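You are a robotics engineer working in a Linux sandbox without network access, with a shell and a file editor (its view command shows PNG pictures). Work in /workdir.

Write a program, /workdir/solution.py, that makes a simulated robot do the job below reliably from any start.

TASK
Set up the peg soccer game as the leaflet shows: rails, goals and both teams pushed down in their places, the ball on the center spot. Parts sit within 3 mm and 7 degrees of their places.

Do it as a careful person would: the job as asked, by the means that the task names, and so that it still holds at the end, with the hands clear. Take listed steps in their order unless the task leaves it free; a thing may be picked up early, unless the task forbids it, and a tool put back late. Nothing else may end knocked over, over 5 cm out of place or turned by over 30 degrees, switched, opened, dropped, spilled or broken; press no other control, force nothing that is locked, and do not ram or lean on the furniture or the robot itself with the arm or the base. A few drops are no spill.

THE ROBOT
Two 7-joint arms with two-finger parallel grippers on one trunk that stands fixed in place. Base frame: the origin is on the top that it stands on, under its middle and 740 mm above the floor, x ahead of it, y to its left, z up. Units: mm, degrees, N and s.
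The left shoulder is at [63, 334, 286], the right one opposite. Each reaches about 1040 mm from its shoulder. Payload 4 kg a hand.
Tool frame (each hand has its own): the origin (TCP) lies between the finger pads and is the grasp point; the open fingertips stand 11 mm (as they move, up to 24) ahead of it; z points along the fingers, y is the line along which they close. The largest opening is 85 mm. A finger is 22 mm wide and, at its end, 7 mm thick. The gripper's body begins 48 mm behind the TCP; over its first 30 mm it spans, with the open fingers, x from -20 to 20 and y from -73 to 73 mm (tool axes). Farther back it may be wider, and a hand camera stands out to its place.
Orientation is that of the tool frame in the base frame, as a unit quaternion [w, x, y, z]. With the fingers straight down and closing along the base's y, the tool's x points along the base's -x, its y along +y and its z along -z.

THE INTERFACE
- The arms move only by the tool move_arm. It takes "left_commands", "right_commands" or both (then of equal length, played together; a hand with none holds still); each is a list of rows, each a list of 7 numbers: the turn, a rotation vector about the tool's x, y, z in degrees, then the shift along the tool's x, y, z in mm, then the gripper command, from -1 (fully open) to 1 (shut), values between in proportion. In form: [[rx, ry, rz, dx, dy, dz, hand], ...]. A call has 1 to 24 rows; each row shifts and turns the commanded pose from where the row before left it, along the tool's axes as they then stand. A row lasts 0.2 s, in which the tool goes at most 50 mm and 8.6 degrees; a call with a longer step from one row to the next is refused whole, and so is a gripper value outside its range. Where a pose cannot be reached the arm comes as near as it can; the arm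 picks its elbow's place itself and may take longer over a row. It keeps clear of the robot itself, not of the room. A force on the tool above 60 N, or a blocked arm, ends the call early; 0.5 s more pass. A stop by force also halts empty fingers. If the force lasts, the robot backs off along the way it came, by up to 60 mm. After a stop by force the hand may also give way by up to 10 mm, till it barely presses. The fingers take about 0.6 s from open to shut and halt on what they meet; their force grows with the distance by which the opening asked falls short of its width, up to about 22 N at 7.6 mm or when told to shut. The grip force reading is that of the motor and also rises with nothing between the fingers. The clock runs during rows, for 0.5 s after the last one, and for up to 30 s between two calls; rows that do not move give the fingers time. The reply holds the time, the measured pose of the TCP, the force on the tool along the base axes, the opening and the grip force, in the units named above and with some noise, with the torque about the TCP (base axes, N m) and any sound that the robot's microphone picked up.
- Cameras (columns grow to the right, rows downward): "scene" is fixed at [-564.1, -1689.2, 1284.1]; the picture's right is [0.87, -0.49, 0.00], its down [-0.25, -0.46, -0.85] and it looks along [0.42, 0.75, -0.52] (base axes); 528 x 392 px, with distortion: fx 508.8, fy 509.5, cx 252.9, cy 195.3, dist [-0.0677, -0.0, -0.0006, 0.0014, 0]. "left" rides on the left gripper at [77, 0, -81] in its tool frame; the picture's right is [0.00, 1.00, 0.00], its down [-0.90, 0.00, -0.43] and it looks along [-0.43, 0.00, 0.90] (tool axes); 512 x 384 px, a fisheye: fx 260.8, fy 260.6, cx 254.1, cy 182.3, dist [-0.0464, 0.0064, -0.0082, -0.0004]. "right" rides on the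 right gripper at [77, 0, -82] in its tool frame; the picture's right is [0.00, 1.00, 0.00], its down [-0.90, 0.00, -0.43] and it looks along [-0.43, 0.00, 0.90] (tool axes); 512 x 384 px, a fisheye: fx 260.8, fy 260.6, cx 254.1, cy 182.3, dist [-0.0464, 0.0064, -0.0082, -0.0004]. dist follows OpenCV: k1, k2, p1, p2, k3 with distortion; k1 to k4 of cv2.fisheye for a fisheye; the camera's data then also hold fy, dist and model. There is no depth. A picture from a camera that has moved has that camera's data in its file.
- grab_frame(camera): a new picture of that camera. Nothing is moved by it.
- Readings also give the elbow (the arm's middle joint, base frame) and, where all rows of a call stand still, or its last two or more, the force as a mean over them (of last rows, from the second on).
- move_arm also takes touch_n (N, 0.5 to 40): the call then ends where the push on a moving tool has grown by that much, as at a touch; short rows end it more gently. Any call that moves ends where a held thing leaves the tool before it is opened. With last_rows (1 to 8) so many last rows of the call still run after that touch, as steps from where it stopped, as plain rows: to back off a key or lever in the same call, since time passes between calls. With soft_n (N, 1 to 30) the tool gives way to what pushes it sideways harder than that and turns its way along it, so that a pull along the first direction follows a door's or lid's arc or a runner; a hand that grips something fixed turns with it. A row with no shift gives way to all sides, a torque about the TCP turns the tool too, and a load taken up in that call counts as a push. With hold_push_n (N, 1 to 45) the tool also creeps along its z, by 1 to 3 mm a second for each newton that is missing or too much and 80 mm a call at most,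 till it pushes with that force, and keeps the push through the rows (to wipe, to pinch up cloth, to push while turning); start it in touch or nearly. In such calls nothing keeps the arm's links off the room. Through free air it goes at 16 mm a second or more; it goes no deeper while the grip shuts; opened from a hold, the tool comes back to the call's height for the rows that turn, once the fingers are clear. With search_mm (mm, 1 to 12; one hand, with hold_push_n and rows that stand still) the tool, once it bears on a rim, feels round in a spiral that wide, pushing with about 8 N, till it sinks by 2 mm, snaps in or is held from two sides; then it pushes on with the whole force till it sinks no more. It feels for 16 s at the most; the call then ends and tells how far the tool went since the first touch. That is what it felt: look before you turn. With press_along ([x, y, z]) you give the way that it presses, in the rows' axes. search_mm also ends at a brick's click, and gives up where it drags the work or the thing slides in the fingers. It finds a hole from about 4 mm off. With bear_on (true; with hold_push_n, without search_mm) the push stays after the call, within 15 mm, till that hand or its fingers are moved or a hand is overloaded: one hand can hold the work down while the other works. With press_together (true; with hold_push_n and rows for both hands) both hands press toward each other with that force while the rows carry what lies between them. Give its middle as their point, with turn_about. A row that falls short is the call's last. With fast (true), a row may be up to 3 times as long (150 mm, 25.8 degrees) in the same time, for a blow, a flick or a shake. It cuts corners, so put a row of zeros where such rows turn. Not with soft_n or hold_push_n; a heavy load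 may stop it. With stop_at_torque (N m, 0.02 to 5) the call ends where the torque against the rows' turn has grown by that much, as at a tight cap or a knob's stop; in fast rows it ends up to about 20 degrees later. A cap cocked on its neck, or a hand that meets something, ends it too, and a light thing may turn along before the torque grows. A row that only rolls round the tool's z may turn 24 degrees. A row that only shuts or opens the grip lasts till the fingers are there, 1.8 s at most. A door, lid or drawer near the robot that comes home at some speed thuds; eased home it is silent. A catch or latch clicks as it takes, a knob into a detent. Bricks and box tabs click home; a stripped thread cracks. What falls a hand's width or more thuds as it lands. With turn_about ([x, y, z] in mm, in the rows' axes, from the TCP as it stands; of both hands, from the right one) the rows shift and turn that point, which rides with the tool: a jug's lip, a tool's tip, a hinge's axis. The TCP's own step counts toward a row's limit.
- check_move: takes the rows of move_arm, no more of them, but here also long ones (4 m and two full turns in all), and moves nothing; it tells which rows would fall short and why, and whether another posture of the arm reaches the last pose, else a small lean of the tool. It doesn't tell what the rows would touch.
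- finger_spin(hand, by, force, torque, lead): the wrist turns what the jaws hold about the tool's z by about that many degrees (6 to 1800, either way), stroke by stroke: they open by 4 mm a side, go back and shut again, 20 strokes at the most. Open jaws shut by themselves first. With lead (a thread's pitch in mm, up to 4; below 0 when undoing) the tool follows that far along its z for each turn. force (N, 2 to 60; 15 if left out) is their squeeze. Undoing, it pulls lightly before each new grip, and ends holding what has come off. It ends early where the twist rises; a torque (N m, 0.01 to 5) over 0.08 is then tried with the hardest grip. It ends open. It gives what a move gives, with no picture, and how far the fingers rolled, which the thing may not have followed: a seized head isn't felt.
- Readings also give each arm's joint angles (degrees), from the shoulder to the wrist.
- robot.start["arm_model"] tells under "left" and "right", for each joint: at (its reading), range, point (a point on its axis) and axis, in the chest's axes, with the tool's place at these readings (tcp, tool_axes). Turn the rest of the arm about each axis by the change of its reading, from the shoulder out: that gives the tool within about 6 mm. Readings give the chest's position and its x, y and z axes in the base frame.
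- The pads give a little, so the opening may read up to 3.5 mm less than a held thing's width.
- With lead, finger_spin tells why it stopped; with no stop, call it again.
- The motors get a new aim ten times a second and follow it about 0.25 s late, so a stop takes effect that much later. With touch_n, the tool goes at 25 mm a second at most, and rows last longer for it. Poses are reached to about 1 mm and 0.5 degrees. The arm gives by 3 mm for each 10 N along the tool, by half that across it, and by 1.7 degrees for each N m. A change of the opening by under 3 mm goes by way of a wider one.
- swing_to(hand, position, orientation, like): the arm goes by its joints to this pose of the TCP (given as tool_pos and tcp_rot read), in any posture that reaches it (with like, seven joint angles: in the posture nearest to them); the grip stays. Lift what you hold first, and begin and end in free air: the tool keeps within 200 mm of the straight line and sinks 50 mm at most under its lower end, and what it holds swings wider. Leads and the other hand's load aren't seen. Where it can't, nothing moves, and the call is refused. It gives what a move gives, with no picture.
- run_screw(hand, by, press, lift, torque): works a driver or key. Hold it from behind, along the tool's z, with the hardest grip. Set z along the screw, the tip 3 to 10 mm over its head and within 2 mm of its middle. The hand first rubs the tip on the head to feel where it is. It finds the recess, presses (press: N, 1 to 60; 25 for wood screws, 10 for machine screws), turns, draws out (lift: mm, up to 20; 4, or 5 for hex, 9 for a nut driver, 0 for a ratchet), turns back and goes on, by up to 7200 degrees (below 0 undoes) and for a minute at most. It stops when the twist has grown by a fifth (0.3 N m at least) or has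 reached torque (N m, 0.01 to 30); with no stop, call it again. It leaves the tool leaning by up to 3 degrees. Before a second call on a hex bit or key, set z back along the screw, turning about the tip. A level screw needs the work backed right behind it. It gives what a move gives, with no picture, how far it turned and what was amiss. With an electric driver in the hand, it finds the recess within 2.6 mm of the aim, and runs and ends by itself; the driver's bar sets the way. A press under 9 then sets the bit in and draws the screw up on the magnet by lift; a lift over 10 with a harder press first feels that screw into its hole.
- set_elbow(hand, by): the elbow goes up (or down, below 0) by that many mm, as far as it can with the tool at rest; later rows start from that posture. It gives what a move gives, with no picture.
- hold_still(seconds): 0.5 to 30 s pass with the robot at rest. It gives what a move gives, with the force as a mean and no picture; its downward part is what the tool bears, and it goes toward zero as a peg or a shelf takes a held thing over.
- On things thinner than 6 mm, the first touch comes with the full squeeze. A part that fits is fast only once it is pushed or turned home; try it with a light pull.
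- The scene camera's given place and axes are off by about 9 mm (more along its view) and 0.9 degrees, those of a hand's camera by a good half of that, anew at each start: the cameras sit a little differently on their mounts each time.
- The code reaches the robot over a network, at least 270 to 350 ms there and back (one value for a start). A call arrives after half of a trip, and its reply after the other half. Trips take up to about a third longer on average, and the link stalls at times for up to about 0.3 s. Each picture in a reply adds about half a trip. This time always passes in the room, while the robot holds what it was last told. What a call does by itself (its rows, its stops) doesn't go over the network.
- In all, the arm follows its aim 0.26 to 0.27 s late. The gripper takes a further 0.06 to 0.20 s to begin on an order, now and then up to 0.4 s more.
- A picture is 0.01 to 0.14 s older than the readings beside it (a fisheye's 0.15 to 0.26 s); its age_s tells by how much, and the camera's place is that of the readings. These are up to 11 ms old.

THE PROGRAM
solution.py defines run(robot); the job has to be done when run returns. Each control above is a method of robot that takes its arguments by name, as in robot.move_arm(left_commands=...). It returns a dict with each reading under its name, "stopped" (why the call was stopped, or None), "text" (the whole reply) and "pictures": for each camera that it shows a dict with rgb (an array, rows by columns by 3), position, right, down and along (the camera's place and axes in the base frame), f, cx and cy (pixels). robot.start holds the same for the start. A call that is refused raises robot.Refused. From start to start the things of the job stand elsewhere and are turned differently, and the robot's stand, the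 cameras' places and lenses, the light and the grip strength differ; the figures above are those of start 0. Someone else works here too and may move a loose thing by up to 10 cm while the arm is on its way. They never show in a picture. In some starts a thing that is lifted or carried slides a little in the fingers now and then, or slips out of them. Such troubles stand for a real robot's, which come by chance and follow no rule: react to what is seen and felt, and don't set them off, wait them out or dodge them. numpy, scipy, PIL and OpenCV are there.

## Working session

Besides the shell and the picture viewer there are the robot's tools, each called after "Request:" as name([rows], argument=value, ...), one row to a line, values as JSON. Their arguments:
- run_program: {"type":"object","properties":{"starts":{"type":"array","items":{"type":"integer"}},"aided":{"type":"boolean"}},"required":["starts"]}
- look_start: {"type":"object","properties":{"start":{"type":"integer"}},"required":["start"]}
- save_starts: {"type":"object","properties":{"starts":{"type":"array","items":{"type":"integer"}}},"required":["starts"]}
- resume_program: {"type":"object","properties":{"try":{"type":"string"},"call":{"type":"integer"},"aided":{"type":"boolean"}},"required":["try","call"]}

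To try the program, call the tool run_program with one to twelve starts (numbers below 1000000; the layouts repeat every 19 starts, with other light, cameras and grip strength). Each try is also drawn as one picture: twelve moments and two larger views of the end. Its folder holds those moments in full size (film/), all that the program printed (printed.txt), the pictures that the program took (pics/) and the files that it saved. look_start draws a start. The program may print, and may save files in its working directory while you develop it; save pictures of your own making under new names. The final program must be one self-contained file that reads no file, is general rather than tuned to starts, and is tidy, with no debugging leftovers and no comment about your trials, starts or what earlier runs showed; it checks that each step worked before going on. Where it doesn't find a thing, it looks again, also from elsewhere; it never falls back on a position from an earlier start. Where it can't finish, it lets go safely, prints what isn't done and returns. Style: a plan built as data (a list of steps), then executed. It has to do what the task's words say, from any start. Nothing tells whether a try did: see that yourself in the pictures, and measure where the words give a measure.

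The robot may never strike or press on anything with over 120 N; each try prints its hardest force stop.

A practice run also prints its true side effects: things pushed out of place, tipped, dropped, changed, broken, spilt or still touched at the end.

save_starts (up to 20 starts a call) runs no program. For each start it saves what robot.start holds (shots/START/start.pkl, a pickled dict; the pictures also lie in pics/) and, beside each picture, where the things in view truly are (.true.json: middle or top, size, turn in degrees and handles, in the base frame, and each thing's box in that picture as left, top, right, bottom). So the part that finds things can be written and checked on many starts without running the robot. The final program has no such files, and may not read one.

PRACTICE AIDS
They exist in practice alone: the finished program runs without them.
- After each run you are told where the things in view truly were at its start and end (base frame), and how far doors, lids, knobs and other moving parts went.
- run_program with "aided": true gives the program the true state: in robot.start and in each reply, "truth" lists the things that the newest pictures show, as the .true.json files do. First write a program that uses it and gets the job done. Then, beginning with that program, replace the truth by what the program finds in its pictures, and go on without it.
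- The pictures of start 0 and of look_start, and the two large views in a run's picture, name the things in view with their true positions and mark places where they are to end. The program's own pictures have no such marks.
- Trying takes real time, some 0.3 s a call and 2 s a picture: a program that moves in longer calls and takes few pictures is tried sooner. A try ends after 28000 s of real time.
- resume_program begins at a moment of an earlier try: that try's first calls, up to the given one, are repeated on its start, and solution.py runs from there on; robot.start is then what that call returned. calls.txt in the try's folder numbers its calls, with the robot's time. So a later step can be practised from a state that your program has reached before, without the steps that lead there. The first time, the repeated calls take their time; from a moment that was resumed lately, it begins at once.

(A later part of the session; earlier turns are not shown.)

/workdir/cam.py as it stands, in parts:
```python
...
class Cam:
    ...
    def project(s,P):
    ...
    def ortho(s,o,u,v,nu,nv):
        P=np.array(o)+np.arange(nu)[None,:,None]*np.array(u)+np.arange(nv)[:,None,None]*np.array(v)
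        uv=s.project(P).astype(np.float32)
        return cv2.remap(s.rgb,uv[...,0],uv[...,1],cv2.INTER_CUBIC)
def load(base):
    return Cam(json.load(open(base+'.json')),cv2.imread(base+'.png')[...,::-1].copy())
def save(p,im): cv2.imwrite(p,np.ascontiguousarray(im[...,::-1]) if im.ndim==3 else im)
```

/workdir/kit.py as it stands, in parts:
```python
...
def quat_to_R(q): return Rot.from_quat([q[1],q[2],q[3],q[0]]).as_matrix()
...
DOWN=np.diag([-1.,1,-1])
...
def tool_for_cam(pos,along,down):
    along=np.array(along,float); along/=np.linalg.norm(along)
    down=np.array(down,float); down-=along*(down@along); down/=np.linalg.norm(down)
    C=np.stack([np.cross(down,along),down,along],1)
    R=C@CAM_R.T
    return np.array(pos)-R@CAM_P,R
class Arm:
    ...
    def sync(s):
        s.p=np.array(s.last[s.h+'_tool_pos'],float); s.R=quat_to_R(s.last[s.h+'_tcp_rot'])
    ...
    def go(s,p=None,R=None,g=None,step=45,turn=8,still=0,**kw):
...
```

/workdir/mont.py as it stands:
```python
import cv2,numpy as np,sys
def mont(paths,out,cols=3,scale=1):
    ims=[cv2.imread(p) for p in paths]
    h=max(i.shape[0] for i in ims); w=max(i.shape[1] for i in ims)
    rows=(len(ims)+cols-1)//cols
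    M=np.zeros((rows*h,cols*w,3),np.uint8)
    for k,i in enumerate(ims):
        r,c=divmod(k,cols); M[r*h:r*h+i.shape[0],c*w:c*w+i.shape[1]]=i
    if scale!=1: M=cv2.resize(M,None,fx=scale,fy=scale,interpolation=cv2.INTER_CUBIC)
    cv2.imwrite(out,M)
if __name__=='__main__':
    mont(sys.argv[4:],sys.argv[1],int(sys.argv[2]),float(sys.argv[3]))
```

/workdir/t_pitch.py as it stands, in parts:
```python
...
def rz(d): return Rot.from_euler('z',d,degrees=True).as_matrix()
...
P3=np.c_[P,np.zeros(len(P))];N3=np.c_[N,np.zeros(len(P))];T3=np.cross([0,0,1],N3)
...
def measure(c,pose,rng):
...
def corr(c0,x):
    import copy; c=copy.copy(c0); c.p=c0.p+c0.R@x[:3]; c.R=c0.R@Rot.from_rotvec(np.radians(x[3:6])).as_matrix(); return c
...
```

View /workdir/v/m1.png

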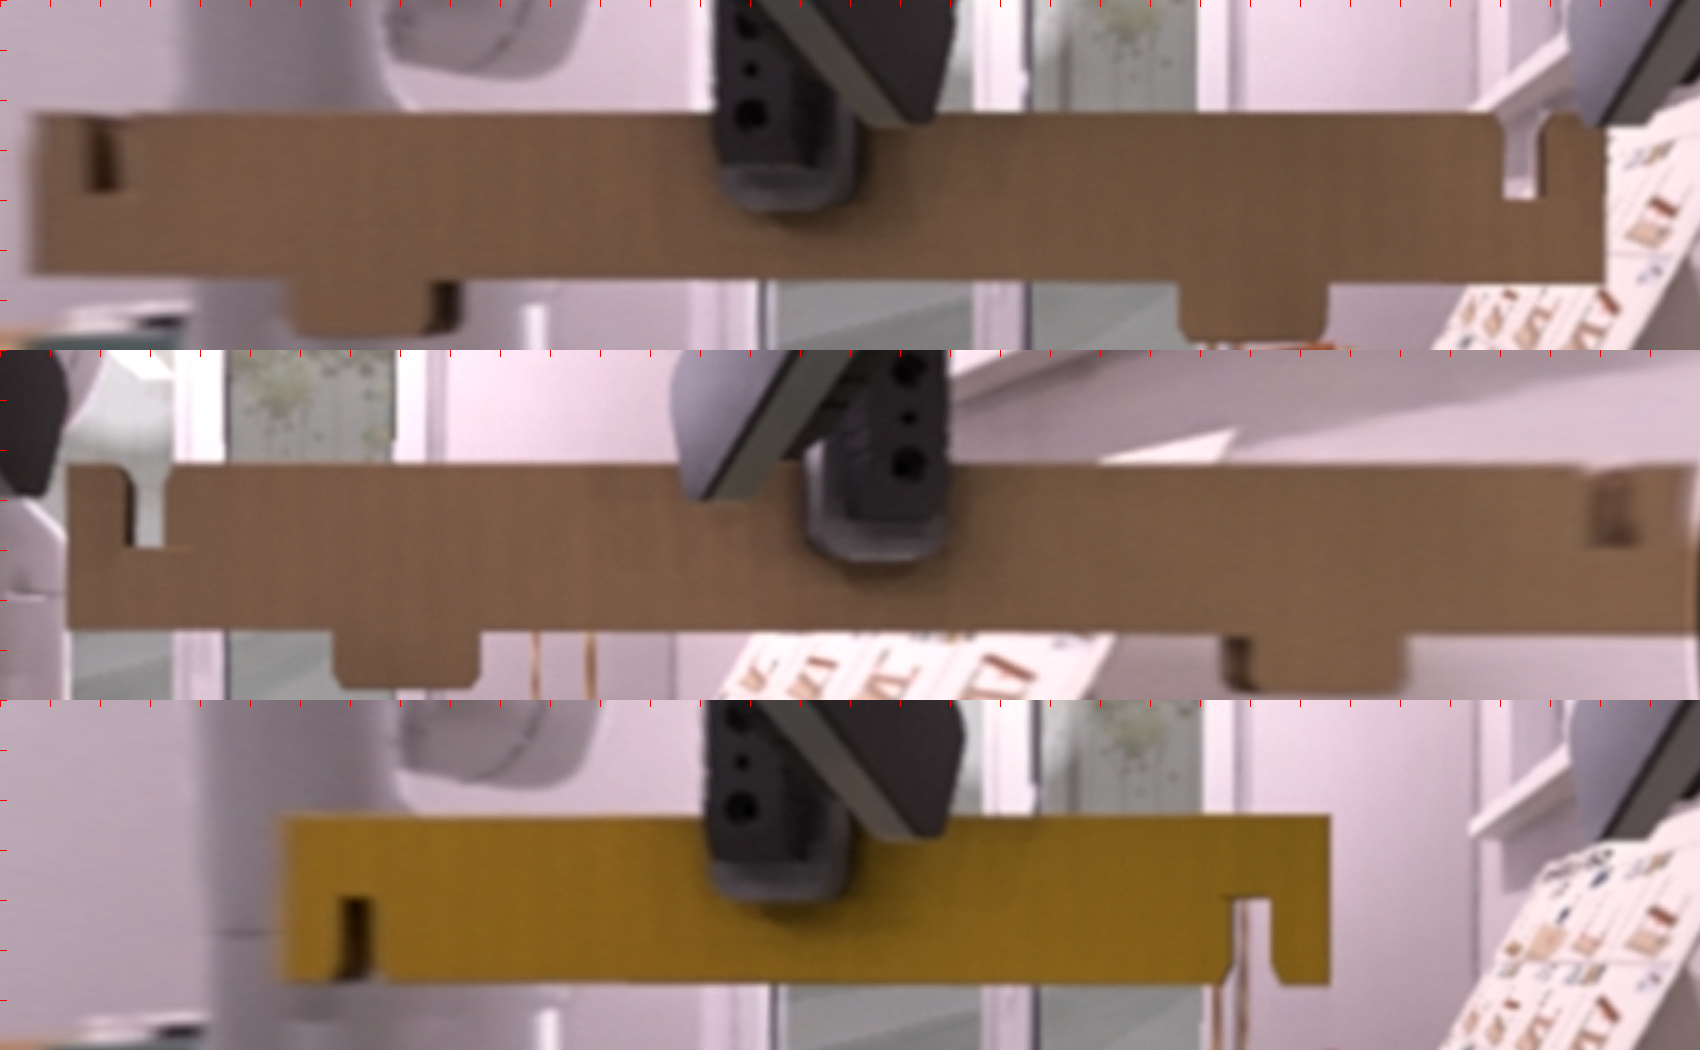

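View /workdir/v/m2.png

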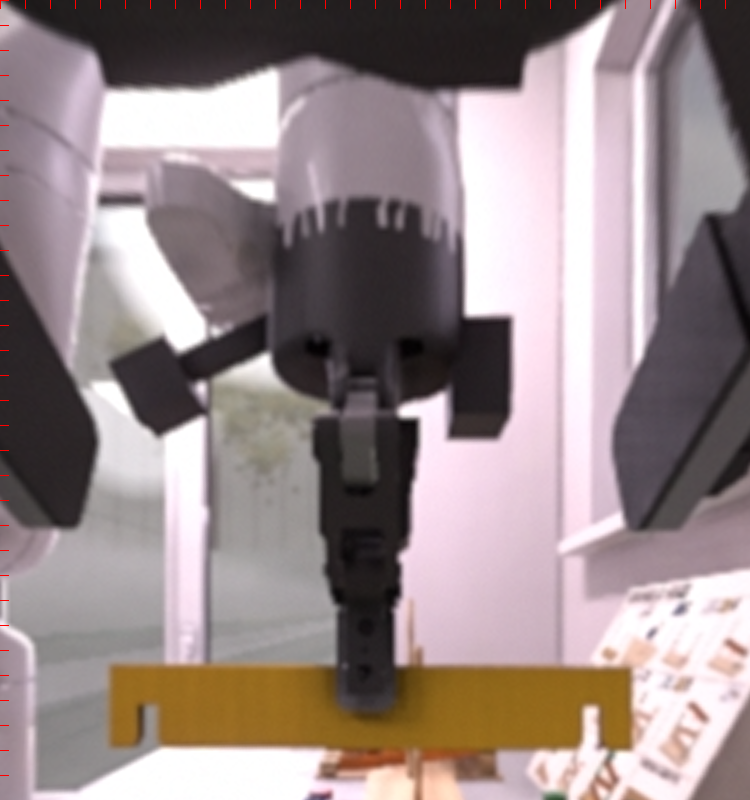

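```bash
cd /workdir; cat > t2.py <<'E'
from t_pitch import *
def run(cams):
  x=np.array([0,0,0,0,0,0,365,-5,18,0.])
  for it,rng in enumerate((10,10,5,2.5,2)):
    M=[measure(corr(c,x),x[6:],rng) for c in cams]
    def res(x,split=False):
        W=P3@rz(x[9]).T+x[6:9]
        r=[((corr(c,x).project(W[i])-m)*n).sum(1) for c,(i,m,n,_) in zip(cams,M)]
        return r if split else np.concatenate(r+[(x[8:9]-18)*.1,x[:6]*.01])
    x=least_squares(res,x,loss='cauchy',f_scale=rng/8).x
  print(x,[(len(r),float(round(np.median(abs(r)),3))) for r in res(x,True)])
a=[load(f'runs/006_start0/pics/{n:03d}_left') for n in(2,5,7)]
b=[load(f'runs/004_start0/pics/{n:03d}_left') for n in(3,19,22,26,29,33,51)]
run(a);run(a+b);run(a[::2]+b[1:2]); run([a[0],a[2]])
E
python3 t2.py
```

```text
[ -5.806  -2.846   3.361  -0.583   0.719  -2.783 365.352  -3.883  18.489   3.19 ] [(629, 0.152), (499, 0.177), (635, 0.141)]
[ -4.752  -3.017   4.596  -0.433  -0.546   0.177 365.052  -3.748  17.443  -0.041] [(629, 0.181), (501, 0.206), (635, 0.152), (633, 0.168), (444, 0.194), (455, 0.165), (450, 0.191), (495, 0.135), (258, 0.191), (635, 0.168)]
[ -4.303  -2.752   5.03   -0.324  -0.68    0.342 365.034  -3.811  17.027  -0.224] [(629, 0.171), (635, 0.153), (444, 0.194)]
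[-12.018  -1.091   4.609  -0.511   5.633 -13.008 366.403  -3.913  18.045  14.548] [(629, 0.143), (635, 0.156)]
```

```bash
cd /workdir; cat > solution.py <<'E'
import sys; sys.path.insert(0,'/workdir')
from kit import *
np.set_printoptions(precision=2,suppress=True,linewidth=200)
def G(w): return 1-2*w/85
def run(robot):
    L=Arm(robot,'left'); Rr=Arm(robot,'right')
    def P(a,tag=''):
        r=a.last;h=a.h
        e=np.degrees(Rot.from_matrix(quat_to_R(r[h+'_tcp_rot'])@DOWN.T).as_rotvec())
        print(tag,r['t'],r[h+'_tool_pos'],e,'F',r[h+'_force'],r.get(h+'_mean force'),r[h+'_ft_torque'],r[h+'_gripper_width'],(r['stopped'] or '')[:110],[(k,v) for k,v in r.items() if 'sound' in k or 'went' in k or 'hear' in k])
    def pic(h):
        robot.grab_frame(camera=h)
    def insert(a,p,R,depth,tag):
        a.go(np.array(p)+[0,0,depth+25],R); a.go(np.array(p)+[0,0,depth+4],R,step=5,still=2); P(a,tag+' hover')
        a.go(np.array(p)+[0,0,-3],step=2,touch_n=4); P(a,' touch')
        if a.last[a.h+'_tool_pos'][2]>p[2]+depth-3:
            a.last=robot.move_arm(**{a.h+'_commands':[[0,0,0,0,0,0,1]]*3},hold_push_n=12,search_mm=4); a.sync(); P(a,' search')
        a.last=robot.move_arm(**{a.h+'_commands':[[0,0,0,0,0,0,1]]*5},hold_push_n=15); a.sync(); P(a,' push')
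        a.go(a.p+[0,0,4],step=1,still=2); P(a,' pull')
    L.go([330,200,170],rz(0)@DOWN)
    R=rz(-1)@DOWN
    L.go([326,268,100],R,g=G(24),still=2)
    L.go([326,268,54],R,step=10,still=4); P(L,'at'); L.go(g=1); P(L,'shut')
    off=np.array(L.last['left_tool_pos'])-[326,268,48]
    L.go(L.p+[0,0,30],step=10); L.go(L.p+[0,0,40])
    R=rz(90)@DOWN
    L.go([280,-5+off[0],130],R); pic('left')
    for dx,dy in((0,0),(1.5,0),(-1,1.5),(0,0)):
        insert(L,[280+dx,-5+off[0]+dy,50+off[2]],R,11,f'rail {dx} {dy}'); pic('left')
        L.go(L.p+[0,0,20],step=3,touch_n=15); P(L,' out')
    L.go(L.p+[0,0,40]); L.go([330,200,170],rz(0)@DOWN); L.go([326+off[0],268,100],rz(-1)@DOWN); insert(L,[326+off[0],268,48+off[2]],rz(-1)@DOWN,11,'rack')
    L.go(g=G(24)); L.go(L.p+[0,0,100]); L.go([330,250,250],rz(270-360+90)@DOWN)
    Rr.go([400,-300,250],rz(90)@DOWN); Rr.go([400,-300,250],rz(180)@DOWN)
    R=rz(180)@DOWN
    Rr.go([334,-341,110],R,g=G(40),still=2); pic('right')
    Rr.go([334,-341,52],R,step=10,still=4); P(Rr,'at'); pic('right'); Rr.go(g=1); P(Rr,'shut'); pic('right')
    off=np.array(Rr.last['right_tool_pos'])-[334,-341,54]
    Rr.go(Rr.p+[0,0,80]); Rr.go([365,-60,160]); pic('right')
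    L.go([330,250,250],rz(179)@DOWN); L.go([330,250,250],rz(270)@DOWN)
    L.go(*tool_for_cam([365,85,120],[0,-1,0],[0,0,1]),still=3); pic('left')
    L.go(L.p+[0,150,50])
    for dx,dy in((0,0),(1,0),(0,2),(-2,-2),(0,0)):
        insert(Rr,[365+off[0]+dx,-45+dy,61+off[2]],R,11,f'peg {dx} {dy}'); pic('right')
        Rr.go(Rr.p+[0,0,20],step=3,touch_n=15); P(Rr,' out')
E
```

```text
(no output)
```

Request:
run_program(starts=[0])

```text
start 0: the program ran to its end; ended at 210 s after 100 calls; force stops 0; side effects: red peg1 is still touched; picture: runs/007_start0/film.png
truly, at the start (base frame, mm): long rail middle [326.0, 268.0, 27.0], turned -1.0 degrees; end rail middle [325.0, 200.0, 20.0], turned -1.0 degrees; white goal middle [290.0, -259.0, 40.0], turned -90.0 degrees; red peg player middle [334.0, -341.0, 27.0], turned -130.0 degrees; red peg player middle [586.0, -279.0, 27.0], turned 138.0 degrees; red peg player middle [223.0, -309.0, 27.0], turned -10.0 degrees; long rail middle [327.0, 302.0, 27.0], turned -1.0 degrees; end rail middle [325.0, 234.0, 20.0], turned -1.0 degrees; white goal middle [290.0, -211.0, 40.0], turned -90.0 degrees; blue peg player middle [168.0, 62.0, 27.0], turned 178.0 degrees; blue peg player middle [41.0, -157.0, 27.0], turned 93.0 degrees; blue peg player middle [220.0, -48.0, 27.0], turned -56.0 degrees; blue peg player middle [658.0, -281.0, 27.0], turned 82.0 degrees; white wooden ball middle [432.0, -306.0, 10.0], turned 159.0 degrees; peg soccer leaflet middle [629.0, -5.0, 133.0], turned -90.0 degrees; soccer pitch middle [365.0, -5.0, 9.0], turned -90.0 degrees
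truly, at the end (base frame, mm): long rail middle [323.0, 267.0, 27.0], turned -1.0 degrees; end rail middle [322.0, 199.0, 20.0], turned -1.0 degrees; white goal middle [290.0, -259.0, 40.0], turned -90.0 degrees; red peg player middle [365.0, -46.0, 62.0], turned -123.0 degrees; red peg player middle [586.0, -279.0, 27.0], turned 138.0 degrees; red peg player middle [122.0, -38.0, 27.0], turned -147.0 degrees; red peg player middle [223.0, -309.0, 27.0], turned -10.0 degrees; long rail middle [324.0, 301.0, 27.0], turned -1.0 degrees; end rail middle [323.0, 233.0, 20.0], turned -1.0 degrees; white goal middle [290.0, -211.0, 40.0], turned -90.0 degrees; blue peg player middle [168.0, 62.0, 27.0], turned 178.0 degrees; blue peg player middle [41.0, -157.0, 27.0], turned 93.0 degrees; blue peg player middle [220.0, -48.0, 27.0], turned -56.0 degrees; blue peg player middle [658.0, -281.0, 27.0], turned 82.0 degrees; white wooden ball middle [432.0, -306.0, 10.0], turned 159.0 degrees; soccer pitch middle [361.0, -4.0, 9.0], turned -91.0 degrees
ow 5 (right hand): the force on the tool changed by as much as was asked; the commanded pose now l []
 push 168.4 [368.1, -43.7, 59.5] [ -0.54  -0.18 179.88] F [-1.7, -2.0, 12.9] [-1.3, -1.55, 12.4] [-0.05, 0.03, 0.01] 17.8  []
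 pull 170.5 [368.4, -43.5, 59.5] [ -0.18   0.   179.89] F [0.7, -0.5, 7.9] [0.46, -1.21, 6.48] [-0.02, -0.04, -0.01] 17.8  []
 out 173.2 [367.8, -44.4, 76.3] [  0.18   0.   179.89] F [0.7, -0.3, 0.4] None [-0.01, 0.04, 0.04] 17.8  []
peg 0 2 hover 176.5 [364.7, -44.6, 67.7] [  0.18   0.18 179.89] F [0.7, -0.7, 0.5] [0.1, 0.32, -0.5] [0.03, -0.04, -0.03] 17.8  []
 touch 178.5 [363.5, -43.4, 59.5] [  0.18   0.   179.89] F [0.0, -0.4, 0.0] None [-0.02, 0.01, 0.01] 17.8 stopped in row 6 (right hand): the force on the tool changed by as much as was asked; the commanded pose now l []
 push 180.3 [364.3, -44.7, 48.2] [  0.18   0.36 179.88] F [-0.8, -3.9, 6.7] [0.27, -2.74, 6.14] [-0.09, -0.04, 0.02] 17.8  []
 pull 182.3 [364.1, -44.7, 48.2] [  0.     0.36 179.89] F [1.4, -2.8, -0.1] [1.04, -2.09, -1.05] [-0.08, -0.06, 0.02] 17.8  []
 out 185.0 [364.1, -42.0, 70.7] [  0.18   0.   179.89] F [0.6, -0.5, -0.3] None [0.0, 0.0, 0.0] 17.8  []
peg -2 -2 hover 188.5 [362.3, -45.1, 71.9] [  -0.36   -0.18 -179.66] F [0.2, -0.3, -0.3] [-0.09, 0.27, -0.17] [-0.02, 0.0, 0.0] 17.8  []
 touch 191.1 [363.0, -43.9, 54.5] [  -0.      0.18 -179.54] F [1.6, 2.0, 0.3] None [0.08, -0.07, -0.04] 17.8  []
 push 192.9 [361.8, -44.0, 46.5] [  -0.18    0.18 -179.54] F [-3.1, 1.0, 12.6] [-0.94, 0.81, 8.31] [0.01, 0.06, 0.01] 17.8  []
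 pull 195.0 [361.6, -44.1, 46.5] [  -0.18    0.36 -179.54] F [0.3, 0.7, 5.6] [-0.07, 0.14, 5.93] [0.04, -0.01, 0.0] 17.8  []
 out 197.7 [361.3, -45.2, 66.1] [  -0.18    0.18 -179.54] F [-0.2, 1.2, 0.0] None [-0.01, 0.02, 0.0] 17.8  []
peg 0 0 hover 200.9 [365.9, -46.9, 69.0] [  0.18  -0.18 180.  ] F [-0.2, -0.8, 0.3] [0.02, -0.14, -0.24] [0.02, -0.01, 0.01] 17.8  []
 touch 203.4 [366.1, -46.5, 57.5] [  0.36  -0.18 180.  ] F [-0.2, -0.4, 0.3] None [-0.02, 0.03, 0.01] 17.8 stopped in row 9 (right hand): the force on the tool changed by as much as was asked; the commanded pose now l []
 push 205.3 [367.0, -46.2, 56.3] [  0.    -0.36 179.89] F [-1.5, -2.1, 14.9] [-1.73, -2.24, 13.48] [-0.09, 0.04, -0.01] 17.8  []
 pull 207.3 [366.7, -46.6, 56.4] [  -0.      0.54 -180.  ] F [0.8, 0.7, 4.1] [0.6, 1.25, 4.18] [0.05, -0.04, -0.03] 17.8  []
 out 210.0 [365.6, -45.7, 74.0] [  0.18  -0.18 180.  ] F [-0.4, 0.9, -0.3] None [0.01, 0.0, -0.01] 17.8  []
```

```bash
cd /workdir; cat runs/007_start0/printed.txt; ls runs/007_start0/pics/*.png | xargs -n1 basename | tr '\n' ' '
```

```text
at 7.0 [325.7, 266.9, 54.5] [ 0.    0.11 -0.92] F [0.0, 0.5, -0.8] [0.09, -0.02, -0.12] [0.02, 0.01, -0.01] 23.5  []
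shut 8.5 [325.7, 267.0, 54.4] [ 0.    0.11 -1.03] F [-1.4, 1.9, 0.0] [-0.16, 0.56, -0.08] [-0.01, -0.03, -0.07] 6.2  []
rail 0 0 hover 18.0 [280.4, -5.4, 72.1] [ 0.    0.   89.84] F [-0.6, -0.2, 0.7] [-0.06, 0.12, -0.53] [-0.01, -0.02, -0.02] 6.2  []
 touch 21.0 [279.9, -5.6, 56.5] [ 0.    0.   89.84] F [0.6, -1.1, 1.4] None [-0.11, 0.01, 0.01] 6.2 stopped in row 10 (left hand): the force on the tool changed by as much as was asked; the commanded pose now l []
 push 22.9 [280.1, -5.7, 56.5] [-0.13  0.13 89.84] F [-1.3, 2.9, 13.3] [-1.84, 3.11, 13.9] [-0.04, 0.08, 0.03] 6.2  []
 pull 24.9 [280.1, -5.7, 56.4] [-0.13  0.13 89.84] F [-0.4, 0.6, 4.7] [-0.54, 1.33, 5.46] [0.07, 0.0, 0.0] 6.2  []
 out 27.6 [278.9, -5.8, 74.4] [-0.13  0.13 89.84] F [0.0, -0.4, -0.8] None [-0.01, 0.0, 0.04] 6.2  []
rail 1.5 0 hover 30.9 [280.0, -5.1, 65.1] [ 0.13  0.   90.16] F [-1.1, -0.2, -0.2] [-0.38, -0.27, -0.14] [0.0, -0.02, -0.06] 6.2  []
 touch 33.0 [280.5, -4.9, 56.7] [ 0.13  0.13 90.16] F [-0.1, -0.9, 0.0] None [-0.04, 0.01, -0.06] 6.2 stopped in row 6 (left hand): the force on the tool changed by as much as was asked; the commanded pose now li []
 push 34.8 [280.6, -5.1, 56.0] [ 0.    0.13 90.16] F [-3.3, 1.5, 14.0] [-2.93, 1.23, 13.85] [0.04, 0.09, -0.06] 6.2  []
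 pull 36.9 [280.6, -5.1, 56.0] [ 0.13  0.13 90.16] F [-1.0, 1.3, 6.1] [-1.34, 0.4, 5.07] [0.03, 0.06, -0.03] 6.2  []
 out 39.6 [281.1, -3.9, 75.1] [ 0.13  0.   90.32] F [0.2, -0.3, 0.8] None [0.0, 0.01, -0.01] 6.2  []
rail -1 1.5 hover 42.9 [279.6, -2.8, 65.7] [-0.13 -0.13 90.16] F [2.6, -1.7, 1.7] [1.32, -0.85, 1.36] [-0.04, -0.07, -0.11] 6.2  []
 touch 44.8 [279.7, -3.6, 59.0] [-0.25  0.   90.  ] F [1.0, -1.7, -0.2] None [0.0, -0.06, 0.0] 6.2 stopped in row 5 (left hand): the force on the tool changed by as much as was asked; the commanded pose now li []
 push 46.6 [279.9, -3.8, 56.1] [-0.25 -0.25 89.84] F [-0.5, 2.6, 14.5] [0.09, 1.95, 13.16] [-0.06, 0.01, -0.01] 6.2  []
 pull 48.7 [280.1, -3.8, 56.1] [ 0.13 -0.13 89.84] F [-1.1, 0.6, 4.6] [-0.33, 1.04, 5.68] [-0.28, 0.02, -0.05] 6.2  []
 out 51.4 [279.0, -4.0, 75.0] [ 0.25 -0.13 89.84] F [-0.1, 0.3, 0.3] None [-0.01, -0.01, 0.05] 6.2  []
rail 0 0 hover 54.7 [279.4, -5.7, 66.1] [ 0.25 -0.13 89.84] F [-0.3, 1.4, 1.7] [0.12, 1.55, 1.46] [-0.02, 0.04, -0.02] 6.2  []
 touch 56.1 [279.5, -5.4, 65.7] [ 0.25 -0.25 89.84] F [0.0, -0.3, 0.3] None [0.0, 0.0, -0.02] 6.2 stopped in row 3 (left hand): the force on the tool changed by as much as was asked; the commanded pose now li []
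 search 74.7 [281.0, -3.9, 54.4] [ 0.25 -0.51 89.11] F [4.5, 4.9, 6.6] [-0.36, 1.02, 7.29] [-0.06, -0.13, 0.02] 6.2  [('the left tool went since the first touch', [1.2, 0.5, -1.7])]
 push 76.6 [280.9, -3.9, 54.4] [ 0.25 -0.51 89.03] F [3.1, 4.2, 14.4] [3.84, 4.62, 13.92] [0.16, -0.07, 0.05] 6.2  []
 pull 78.6 [280.7, -3.9, 54.3] [ 0.   -0.63 89.11] F [4.7, 4.9, 8.0] [4.5, 4.63, 8.43] [0.22, -0.14, -0.05] 6.2  []
 out 81.3 [277.2, -4.2, 72.6] [ 0.    0.   89.03] F [-0.6, 0.9, 0.6] None [0.0, 0.0, 0.02] 6.2  []
rack hover 90.4 [323.2, 268.5, 63.5] [-0.23  0.   -1.03] F [-0.3, 1.0, 2.4] [-0.21, -0.37, 2.12] [0.04, -0.18, -0.05] 6.2  []
 touch 91.8 [323.1, 267.1, 61.9] [-0.23 -0.11 -0.92] F [0.3, 0.5, 1.1] None [0.03, 0.0, -0.03] 6.2 stopped in row 3 (left hand): the force on the tool changed by as much as was asked; the commanded pose now li []
 push 93.6 [323.5, 267.0, 52.0] [-0.34  0.23 -1.03] F [-2.5, -0.6, 20.8] [-0.89, 0.48, 9.03] [0.05, -0.03, 0.02] 6.2  []
 pull 95.6 [323.0, 267.1, 52.0] [-0.34  0.11 -1.03] F [0.6, -1.0, 7.3] [0.97, -0.24, 9.81] [0.02, -0.18, 0.05] 6.2  []
at 112.0 [334.1, -340.7, 52.2] [  -0.     -0.18 -179.77] F [0.1, 0.4, 0.0] [0.06, -0.02, -0.29] [0.02, 0.01, 0.01] 40.0  []
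shut 113.9 [334.1, -340.7, 52.2] [  -0.     -0.18 -179.77] F [0.1, 0.7, 0.9] [0.32, 0.22, 0.08] [-0.01, 0.03, 0.01] 18.0  []
peg 0 0 hover 136.4 [365.0, -46.2, 74.6] [  -0.18   -0.   -179.89] F [-0.6, -0.2, -0.4] [0.02, 0.35, -0.06] [-0.02, 0.01, -0.02] 18.0  []
 touch 138.0 [366.1, -46.2, 69.9] [  -0.18   -0.   -179.89] F [0.8, -0.1, 1.1] None [0.0, 0.01, 0.04] 18.0 stopped in row 4 (right hand): the force on the tool changed by as much as was asked; the commanded pose now l []
 search 154.9 [361.5, -45.0, 52.5] [  0.36   1.26 179.88] F [-0.8, -0.4, 1.3] [-0.15, -0.25, 7.43] [0.04, 0.05, 0.0] 17.8 stopped in row 3 (right hand): it sank and bears again, or is held from two sides; the commanded pose is now t [('the right tool went since the first touch', [-4.5, 1.2, -17.5])]
 push 156.8 [362.0, -44.9, 50.1] [  0.36   1.08 179.88] F [-2.0, -2.9, 13.7] [-2.21, -2.9, 12.21] [-0.03, 0.05, 0.02] 17.8  []
 pull 158.8 [362.1, -44.8, 50.1] [  0.18   1.26 179.88] F [-0.2, -1.9, 7.5] [0.12, -2.43, 7.19] [-0.05, 0.0, -0.04] 17.8  []
 out 161.5 [361.4, -45.1, 67.8] [  0.36   1.26 179.88] F [0.4, -1.2, 0.2] None [-0.02, 0.0, -0.01] 17.8  []
peg 1 0 hover 164.8 [366.7, -44.7, 66.6] [   0.36   -0.18 -180.  ] F [0.6, -0.4, -0.1] [0.15, 0.15, -0.46] [0.0, -0.01, -0.02] 17.8  []
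 touch 166.6 [366.8, -44.2, 61.2] [   0.36   -0.18 -180.  ] F [-0.8, 0.3, 0.6] None [-0.01, -0.01, 0.02] 17.8 stopped in row 5 (right hand): the force on the tool changed by as much as was asked; the commanded pose now l []
 push 168.4 [368.1, -43.7, 59.5] [ -0.54  -0.18 179.88] F [-1.7, -2.0, 12.9] [-1.3, -1.55, 12.4] [-0.05, 0.03, 0.01] 17.8  []
 pull 170.5 [368.4, -43.5, 59.5] [ -0.18   0.   179.89] F [0.7, -0.5, 7.9] [0.46, -1.21, 6.48] [-0.02, -0.04, -0.01] 17.8  []
 out 173.2 [367.8, -44.4, 76.3] [  0.18   0.   179.89] F [0.7, -0.3, 0.4] None [-0.01, 0.04, 0.04] 17.8  []
peg 0 2 hover 176.5 [364.7, -44.6, 67.7] [  0.18   0.18 179.89] F [0.7, -0.7, 0.5] [0.1, 0.32, -0.5] [0.03, -0.04, -0.03] 17.8  []
 touch 178.5 [363.5, -43.4, 59.5] [  0.18   0.   179.89] F [0.0, -0.4, 0.0] None [-0.02, 0.01, 0.01] 17.8 stopped in row 6 (right hand): the force on the tool changed by as much as was asked; the commanded pose now l []
 push 180.3 [364.3, -44.7, 48.2] [  0.18   0.36 179.88] F [-0.8, -3.9, 6.7] [0.27, -2.74, 6.14] [-0.09, -0.04, 0.02] 17.8  []
 pull 182.3 [364.1, -44.7, 48.2] [  0.     0.36 179.89] F [1.4, -2.8, -0.1] [1.04, -2.09, -1.05] [-0.08, -0.06, 0.02] 17.8  []
 out 185.0 [364.1, -42.0, 70.7] [  0.18   0.   179.89] F [0.6, -0.5, -0.3] None [0.0, 0.0, 0.0] 17.8  []
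peg -2 -2 hover 188.5 [362.3, -45.1, 71.9] [  -0.36   -0.18 -179.66] F [0.2, -0.3, -0.3] [-0.09, 0.27, -0.17] [-0.02, 0.0, 0.0] 17.8  []
 touch 191.1 [363.0, -43.9, 54.5] [  -0.      0.18 -179.54] F [1.6, 2.0, 0.3] None [0.08, -0.07, -0.04] 17.8  []
 push 192.9 [361.8, -44.0, 46.5] [  -0.18    0.18 -179.54] F [-3.1, 1.0, 12.6] [-0.94, 0.81, 8.31] [0.01, 0.06, 0.01] 17.8  []
 pull 195.0 [361.6, -44.1, 46.5] [  -0.18    0.36 -179.54] F [0.3, 0.7, 5.6] [-0.07, 0.14, 5.93] [0.04, -0.01, 0.0] 17.8  []
 out 197.7 [361.3, -45.2, 66.1] [  -0.18    0.18 -179.54] F [-0.2, 1.2, 0.0] None [-0.01, 0.02, 0.0] 17.8  []
peg 0 0 hover 200.9 [365.9, -46.9, 69.0] [  0.18  -0.18 180.  ] F [-0.2, -0.8, 0.3] [0.02, -0.14, -0.24] [0.02, -0.01, 0.01] 17.8  []
 touch 203.4 [366.1, -46.5, 57.5] [  0.36  -0.18 180.  ] F [-0.2, -0.4, 0.3] None [-0.02, 0.03, 0.01] 17.8 stopped in row 9 (right hand): the force on the tool changed by as much as was asked; the commanded pose now l []
 push 205.3 [367.0, -46.2, 56.3] [  0.    -0.36 179.89] F [-1.5, -2.1, 14.9] [-1.73, -2.24, 13.48] [-0.09, 0.04, -0.01] 17.8  []
 pull 207.3 [366.7, -46.6, 56.4] [  -0.      0.54 -180.  ] F [0.8, 0.7, 4.1] [0.6, 1.25, 4.18] [0.05, -0.04, -0.03] 17.8  []
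 out 210.0 [365.6, -45.7, 74.0] [  0.18  -0.18 180.  ] F [-0.4, 0.9, -0.3] None [0.01, 0.0, -0.01] 17.8  []
000_left.png 000_right.png 000_scene.png 010_left.png 017_left.png 026_left.png 035_left.png 045_left.png 066_right.png 068_right.png 071_right.png 074_right.png 080_left.png 090_right.png 098_right.png 106_right.png 114_right.png 123_right.png 
```

```bash
cd /workdir; python3 mont.py v/m1.png 4 0.95 runs/007_start0/pics/{017_left,045_left,066_right,068_right,071_right,074_right,080_left,090_right,098_right,106_right,114_right,123_right}.png
python3 - <<'E'
from cam import *
c=load(f'runs/007_start0/pics/080_left')
from t_pitch import corr
c=corr(c,np.array([-4.752,-3.017,4.596,-0.433,-0.546,0.177])); c.p+=[-.2,-1.5,0]
a=c.ortho([365-30,-60,170],[.1,0,0],[0,0,-.1],600,750)
for k in range(0,800,50): cv2.line(a,(0,k),(8,k),(255,0,0),1);cv2.line(a,(k,0),(k,8),(255,0,0),1)
c=load(f'runs/004_start0/pics/066_right')
b=cv2.resize(c.rgb[120:245,215:315][::-1,::-1],None,fx=6,fy=6,interpolation=cv2.INTER_CUBIC)
save('v/m2.png',np.hstack([a,b]))
E
```

```text
(no output)
```

View /workdir/v/m1.png

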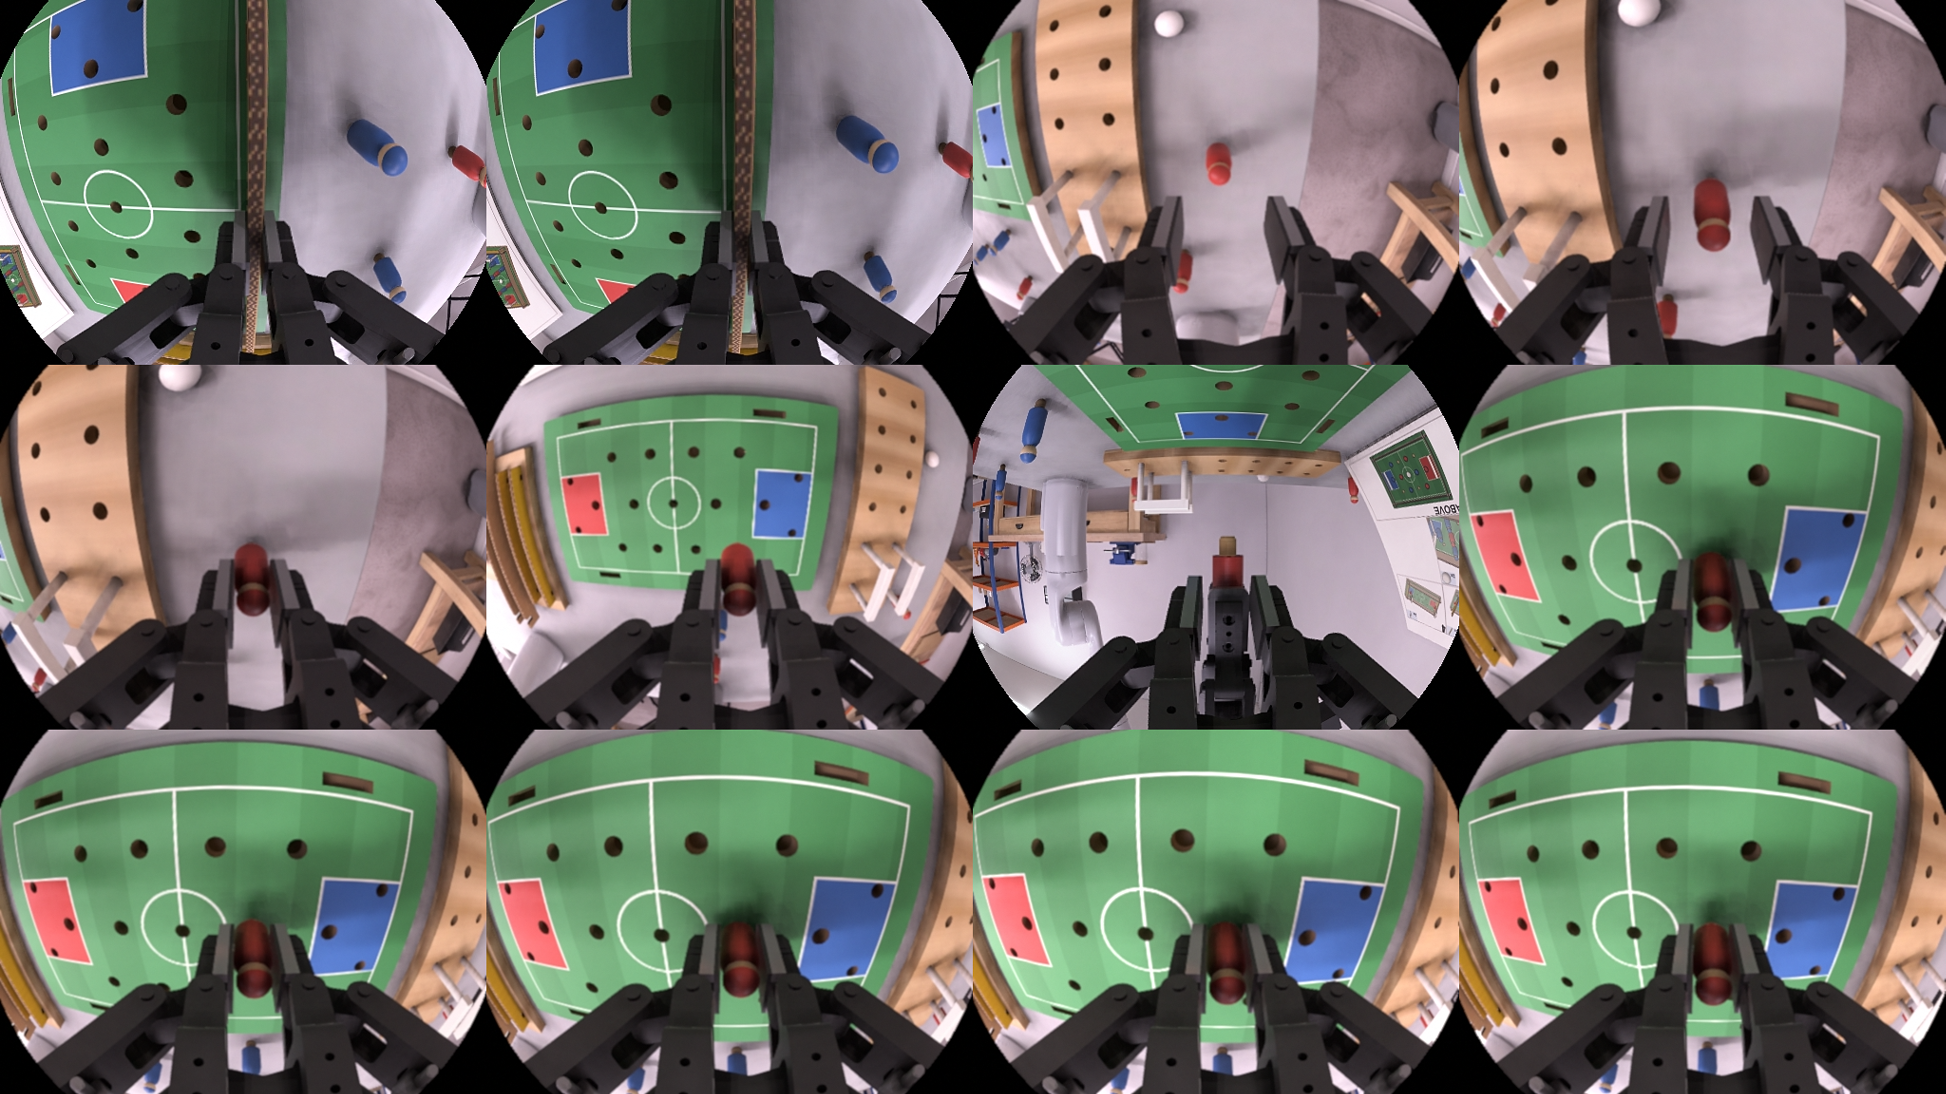

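View /workdir/v/m2.png

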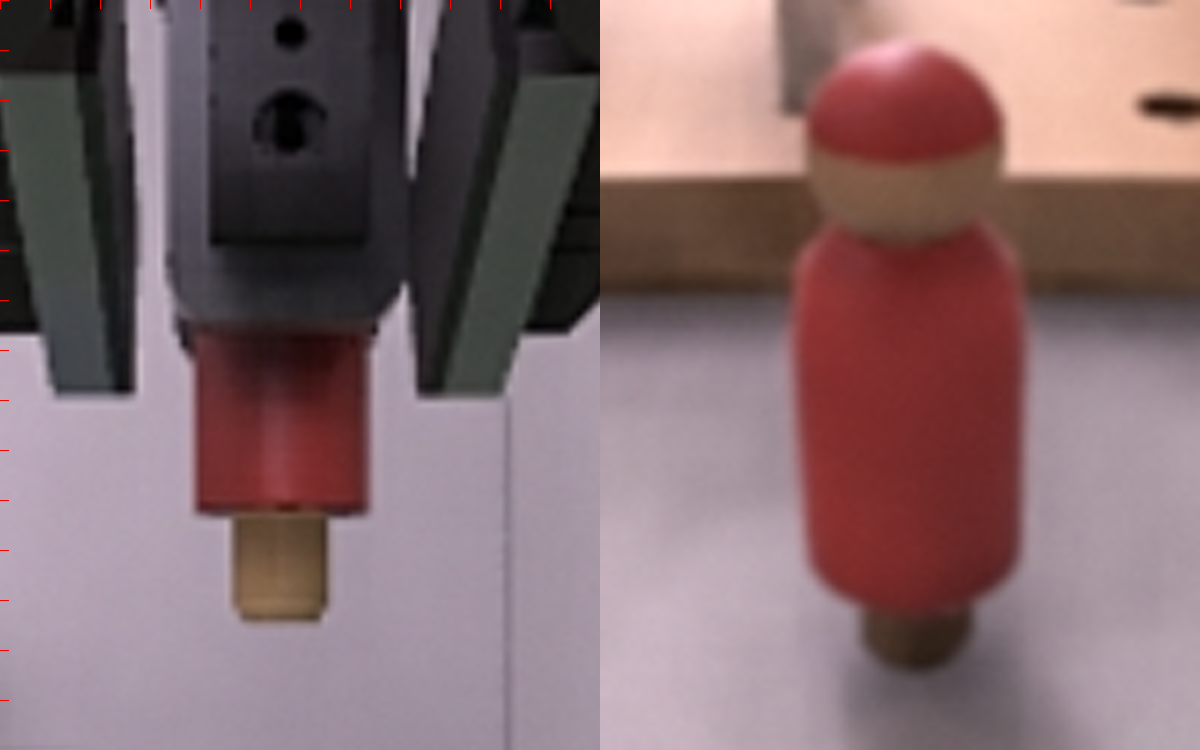

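```bash
cd /workdir; cat > solution.py <<'E'
import sys; sys.path.insert(0,'/workdir')
from kit import *
np.set_printoptions(precision=2,suppress=True,linewidth=200)
def G(w): return 1-2*w/85
def run(robot):
    L=Arm(robot,'left'); Rr=Arm(robot,'right')
    def pic(a,tag=''):
        r=robot.hold_still(seconds=0.5); h=a.h
        print(tag,h,r['left_tool_pos'],r['left_tcp_rot'],r['right_tool_pos'],r['right_tcp_rot'],r['right_gripper_width'])
        robot.grab_frame(camera=h)
    Rr.go([400,-300,250],rz(90)@DOWN); Rr.go([400,-300,250],rz(180)@DOWN)
    R=rz(180)@DOWN
    L.go([330,250,250],rz(90)@DOWN); L.go([330,250,250],rz(179)@DOWN)
    L.go(*tool_for_cam([330,100,200],[-1,-.25,-.5],[0,0,1])); pic(L,'pole')
    L.go([330,250,250],rz(270)@DOWN)
    L.go(*tool_for_cam([150,120,150],[-.5,-1,-.4],[0,0,1])); pic(L,'pole')
    L.go(*tool_for_cam([365,180,140],[0,-1,0],[0,0,1]))
    Rr.go([365,-60,130],rz(270)@DOWN)
    for w in(85,40,20,0):
        Rr.go(g=G(w),still=3); pic(L,f'hand {w}'); pic(Rr)
    Rr.go([290,-211,150],R,g=G(30),still=2); pic(Rr)
    Rr.go([290,-211,86],R,step=10,still=4); pic(Rr); Rr.go(g=1); pic(Rr,'shut')
    Rr.go(Rr.p+[0,0,80],step=10); Rr.go([365,-30,170]); pic(Rr,'carry'); 
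    L.go(*tool_for_cam([365,110,130],[0,-1,0],[0,0,1])); pic(L,'goal')
    L.go(L.p+[0,150,80])
    Rr.go([365,-120,120]); Rr.go([365,-120,103],step=5,still=3); pic(Rr,'hover')
    r=Rr.go([365,-120,80],step=1,touch_n=3); print(r['right_tool_pos'],r['stopped'])
    Rr.go(g=G(30)); Rr.go(Rr.p+[0,0,60]); pic(Rr,'after')
    Rr.go([400,-400,250],rz(180)@DOWN)
    Rr.go(*tool_for_cam([560,-420,130],[0,1,-.1],[0,0,1])); pic(Rr,'leaflet')
E
```

```text
(no output)
```

Request:
run_program(starts=[0])

```text
start 0: the program ran to its end; ended at 100 s after 63 calls; force stops 0; side effects: none; picture: runs/008_start0/film.png
truly, at the start (base frame, mm): long rail middle [326.0, 268.0, 27.0], turned -1.0 degrees; end rail middle [325.0, 200.0, 20.0], turned -1.0 degrees; white goal middle [290.0, -259.0, 40.0], turned -90.0 degrees; red peg player middle [334.0, -341.0, 27.0], turned -130.0 degrees; red peg player middle [586.0, -279.0, 27.0], turned 138.0 degrees; red peg player middle [223.0, -309.0, 27.0], turned -10.0 degrees; long rail middle [327.0, 302.0, 27.0], turned -1.0 degrees; end rail middle [325.0, 234.0, 20.0], turned -1.0 degrees; white goal middle [290.0, -211.0, 40.0], turned -90.0 degrees; blue peg player middle [168.0, 62.0, 27.0], turned 178.0 degrees; blue peg player middle [41.0, -157.0, 27.0], turned 93.0 degrees; blue peg player middle [220.0, -48.0, 27.0], turned -56.0 degrees; blue peg player middle [658.0, -281.0, 27.0], turned 82.0 degrees; white wooden ball middle [432.0, -306.0, 10.0], turned 159.0 degrees; peg soccer leaflet middle [629.0, -5.0, 133.0], turned -90.0 degrees; soccer pitch middle [365.0, -5.0, 9.0], turned -90.0 degrees
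truly, at the end (base frame, mm): long rail middle [326.0, 268.0, 27.0], turned -1.0 degrees; end rail middle [325.0, 200.0, 20.0], turned -1.0 degrees; white goal middle [290.0, -259.0, 40.0], turned -90.0 degrees; red peg player middle [334.0, -341.0, 27.0], turned -130.0 degrees; red peg player middle [586.0, -279.0, 27.0], turned 138.0 degrees; red peg player middle [122.0, -38.0, 27.0], turned -147.0 degrees; red peg player middle [223.0, -309.0, 27.0], turned -10.0 degrees; long rail middle [327.0, 302.0, 27.0], turned -1.0 degrees; end rail middle [325.0, 234.0, 20.0], turned -1.0 degrees; white goal middle [365.0, -120.0, 42.0], turned -90.0 degrees; blue peg player middle [168.0, 62.0, 27.0], turned 178.0 degrees; blue peg player middle [41.0, -157.0, 27.0], turned 93.0 degrees; blue peg player middle [220.0, -48.0, 27.0], turned -56.0 degrees; blue peg player middle [658.0, -281.0, 27.0], turned 82.0 degrees; white wooden ball middle [432.0, -306.0, 10.0], turned 159.0 degrees; team stand middle [365.0, -235.0, 8.0], turned -90.0 degrees
pole left [222.4, 69.0, 182.8] [0.041, 0.936, 0.116, -0.329] [400.4, -300.2, 249.5] [-0.001, 1.0, 0.0, 0.001] 84.9
pole left [157.3, 74.6, 171.8] [0.151, 0.78, 0.553, -0.249] [400.4, -300.2, 249.6] [-0.001, 1.0, 0.0, 0.001] 84.9
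hand 85 left [414.0, 146.4, 221.7] [0.352, 0.606, 0.653, -0.285] [364.1, -59.4, 131.6] [0.001, 0.709, 0.705, -0.001] 84.9
 right [414.0, 146.4, 221.7] [0.352, 0.606, 0.653, -0.285] [364.2, -59.4, 131.6] [0.001, 0.709, 0.705, -0.001] 84.9
hand 40 left [414.0, 146.3, 221.7] [0.352, 0.607, 0.653, -0.285] [364.1, -59.2, 131.6] [0.001, 0.706, 0.708, -0.001] 39.9
 right [414.0, 146.3, 221.7] [0.352, 0.607, 0.653, -0.285] [364.1, -59.2, 131.6] [0.001, 0.706, 0.708, -0.001] 39.9
hand 20 left [414.0, 146.3, 221.7] [0.352, 0.606, 0.653, -0.285] [364.1, -59.2, 131.6] [0.001, 0.706, 0.708, -0.001] 19.6
 right [414.0, 146.3, 221.7] [0.352, 0.607, 0.653, -0.285] [364.1, -59.2, 131.6] [0.001, 0.706, 0.708, -0.001] 19.6
hand 0 left [414.0, 146.3, 221.7] [0.352, 0.607, 0.653, -0.285] [364.1, -59.2, 131.6] [0.001, 0.706, 0.708, -0.001] 0.1
 right [414.0, 146.3, 221.7] [0.352, 0.606, 0.653, -0.285] [364.1, -59.2, 131.6] [0.001, 0.706, 0.708, -0.001] 0.1
 right [414.0, 146.3, 221.7] [0.352, 0.607, 0.653, -0.285] [290.3, -210.7, 149.1] [0.002, 1.0, 0.0, -0.002] 29.8
 right [414.0, 146.3, 221.7] [0.352, 0.607, 0.653, -0.285] [291.0, -210.0, 86.7] [0.002, 1.0, 0.0, -0.002] 29.8
shut right [414.0, 146.3, 221.7] [0.352, 0.607, 0.653, -0.285] [291.0, -210.0, 86.7] [0.002, 1.0, 0.0, -0.002] 10.1
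carry right [414.0, 146.3, 221.7] [0.352, 0.607, 0.653, -0.285] [366.1, -27.6, 170.4] [0.001, 1.0, -0.001, 0.0] 10.1
goal left [421.9, 80.2, 199.6] [0.352, 0.607, 0.653, -0.285] [366.1, -27.6, 170.4] [0.001, 1.0, -0.001, 0.0] 10.1
hover right [403.0, 210.8, 305.2] [0.352, 0.606, 0.654, -0.285] [365.2, -119.5, 103.8] [0.001, 1.0, -0.001, 0.0] 10.1
[365.3, -119.7, 88.7] stopped in row 16 (right hand): the force on the tool changed by as much as was asked; the commanded pose now lies on the row's line, as far along as the tool got
after right [403.0, 210.8, 305.2] [0.352, 0.607, 0.653, -0.285] [366.1, -120.6, 149.8] [0.001, 1.0, 0.0, -0.001] 30.1
leaflet right [403.0, 210.8, 305.2] [0.352, 0.606, 0.654, -0.285] [559.2, -311.1, 155.7] [-0.347, 0.618, -0.614, -0.347] 30.1
```

```bash
cd /workdir; ls runs/008_start0/pics/*.png | xargs -n1 basename | tr '\n' ' ';  python3 mont.py v/m1.png 5 0.78 $(ls runs/008_start0/pics/*.png | grep -v 000_ )
```

```text
000_left.png 000_right.png 000_scene.png 009_left.png 015_left.png 021_left.png 023_right.png 027_left.png 029_right.png 033_left.png 035_right.png 039_left.png 041_right.png 045_right.png 049_right.png 052_right.png 057_right.png 061_left.png 067_right.png 073_right.png 078_right.png 
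```

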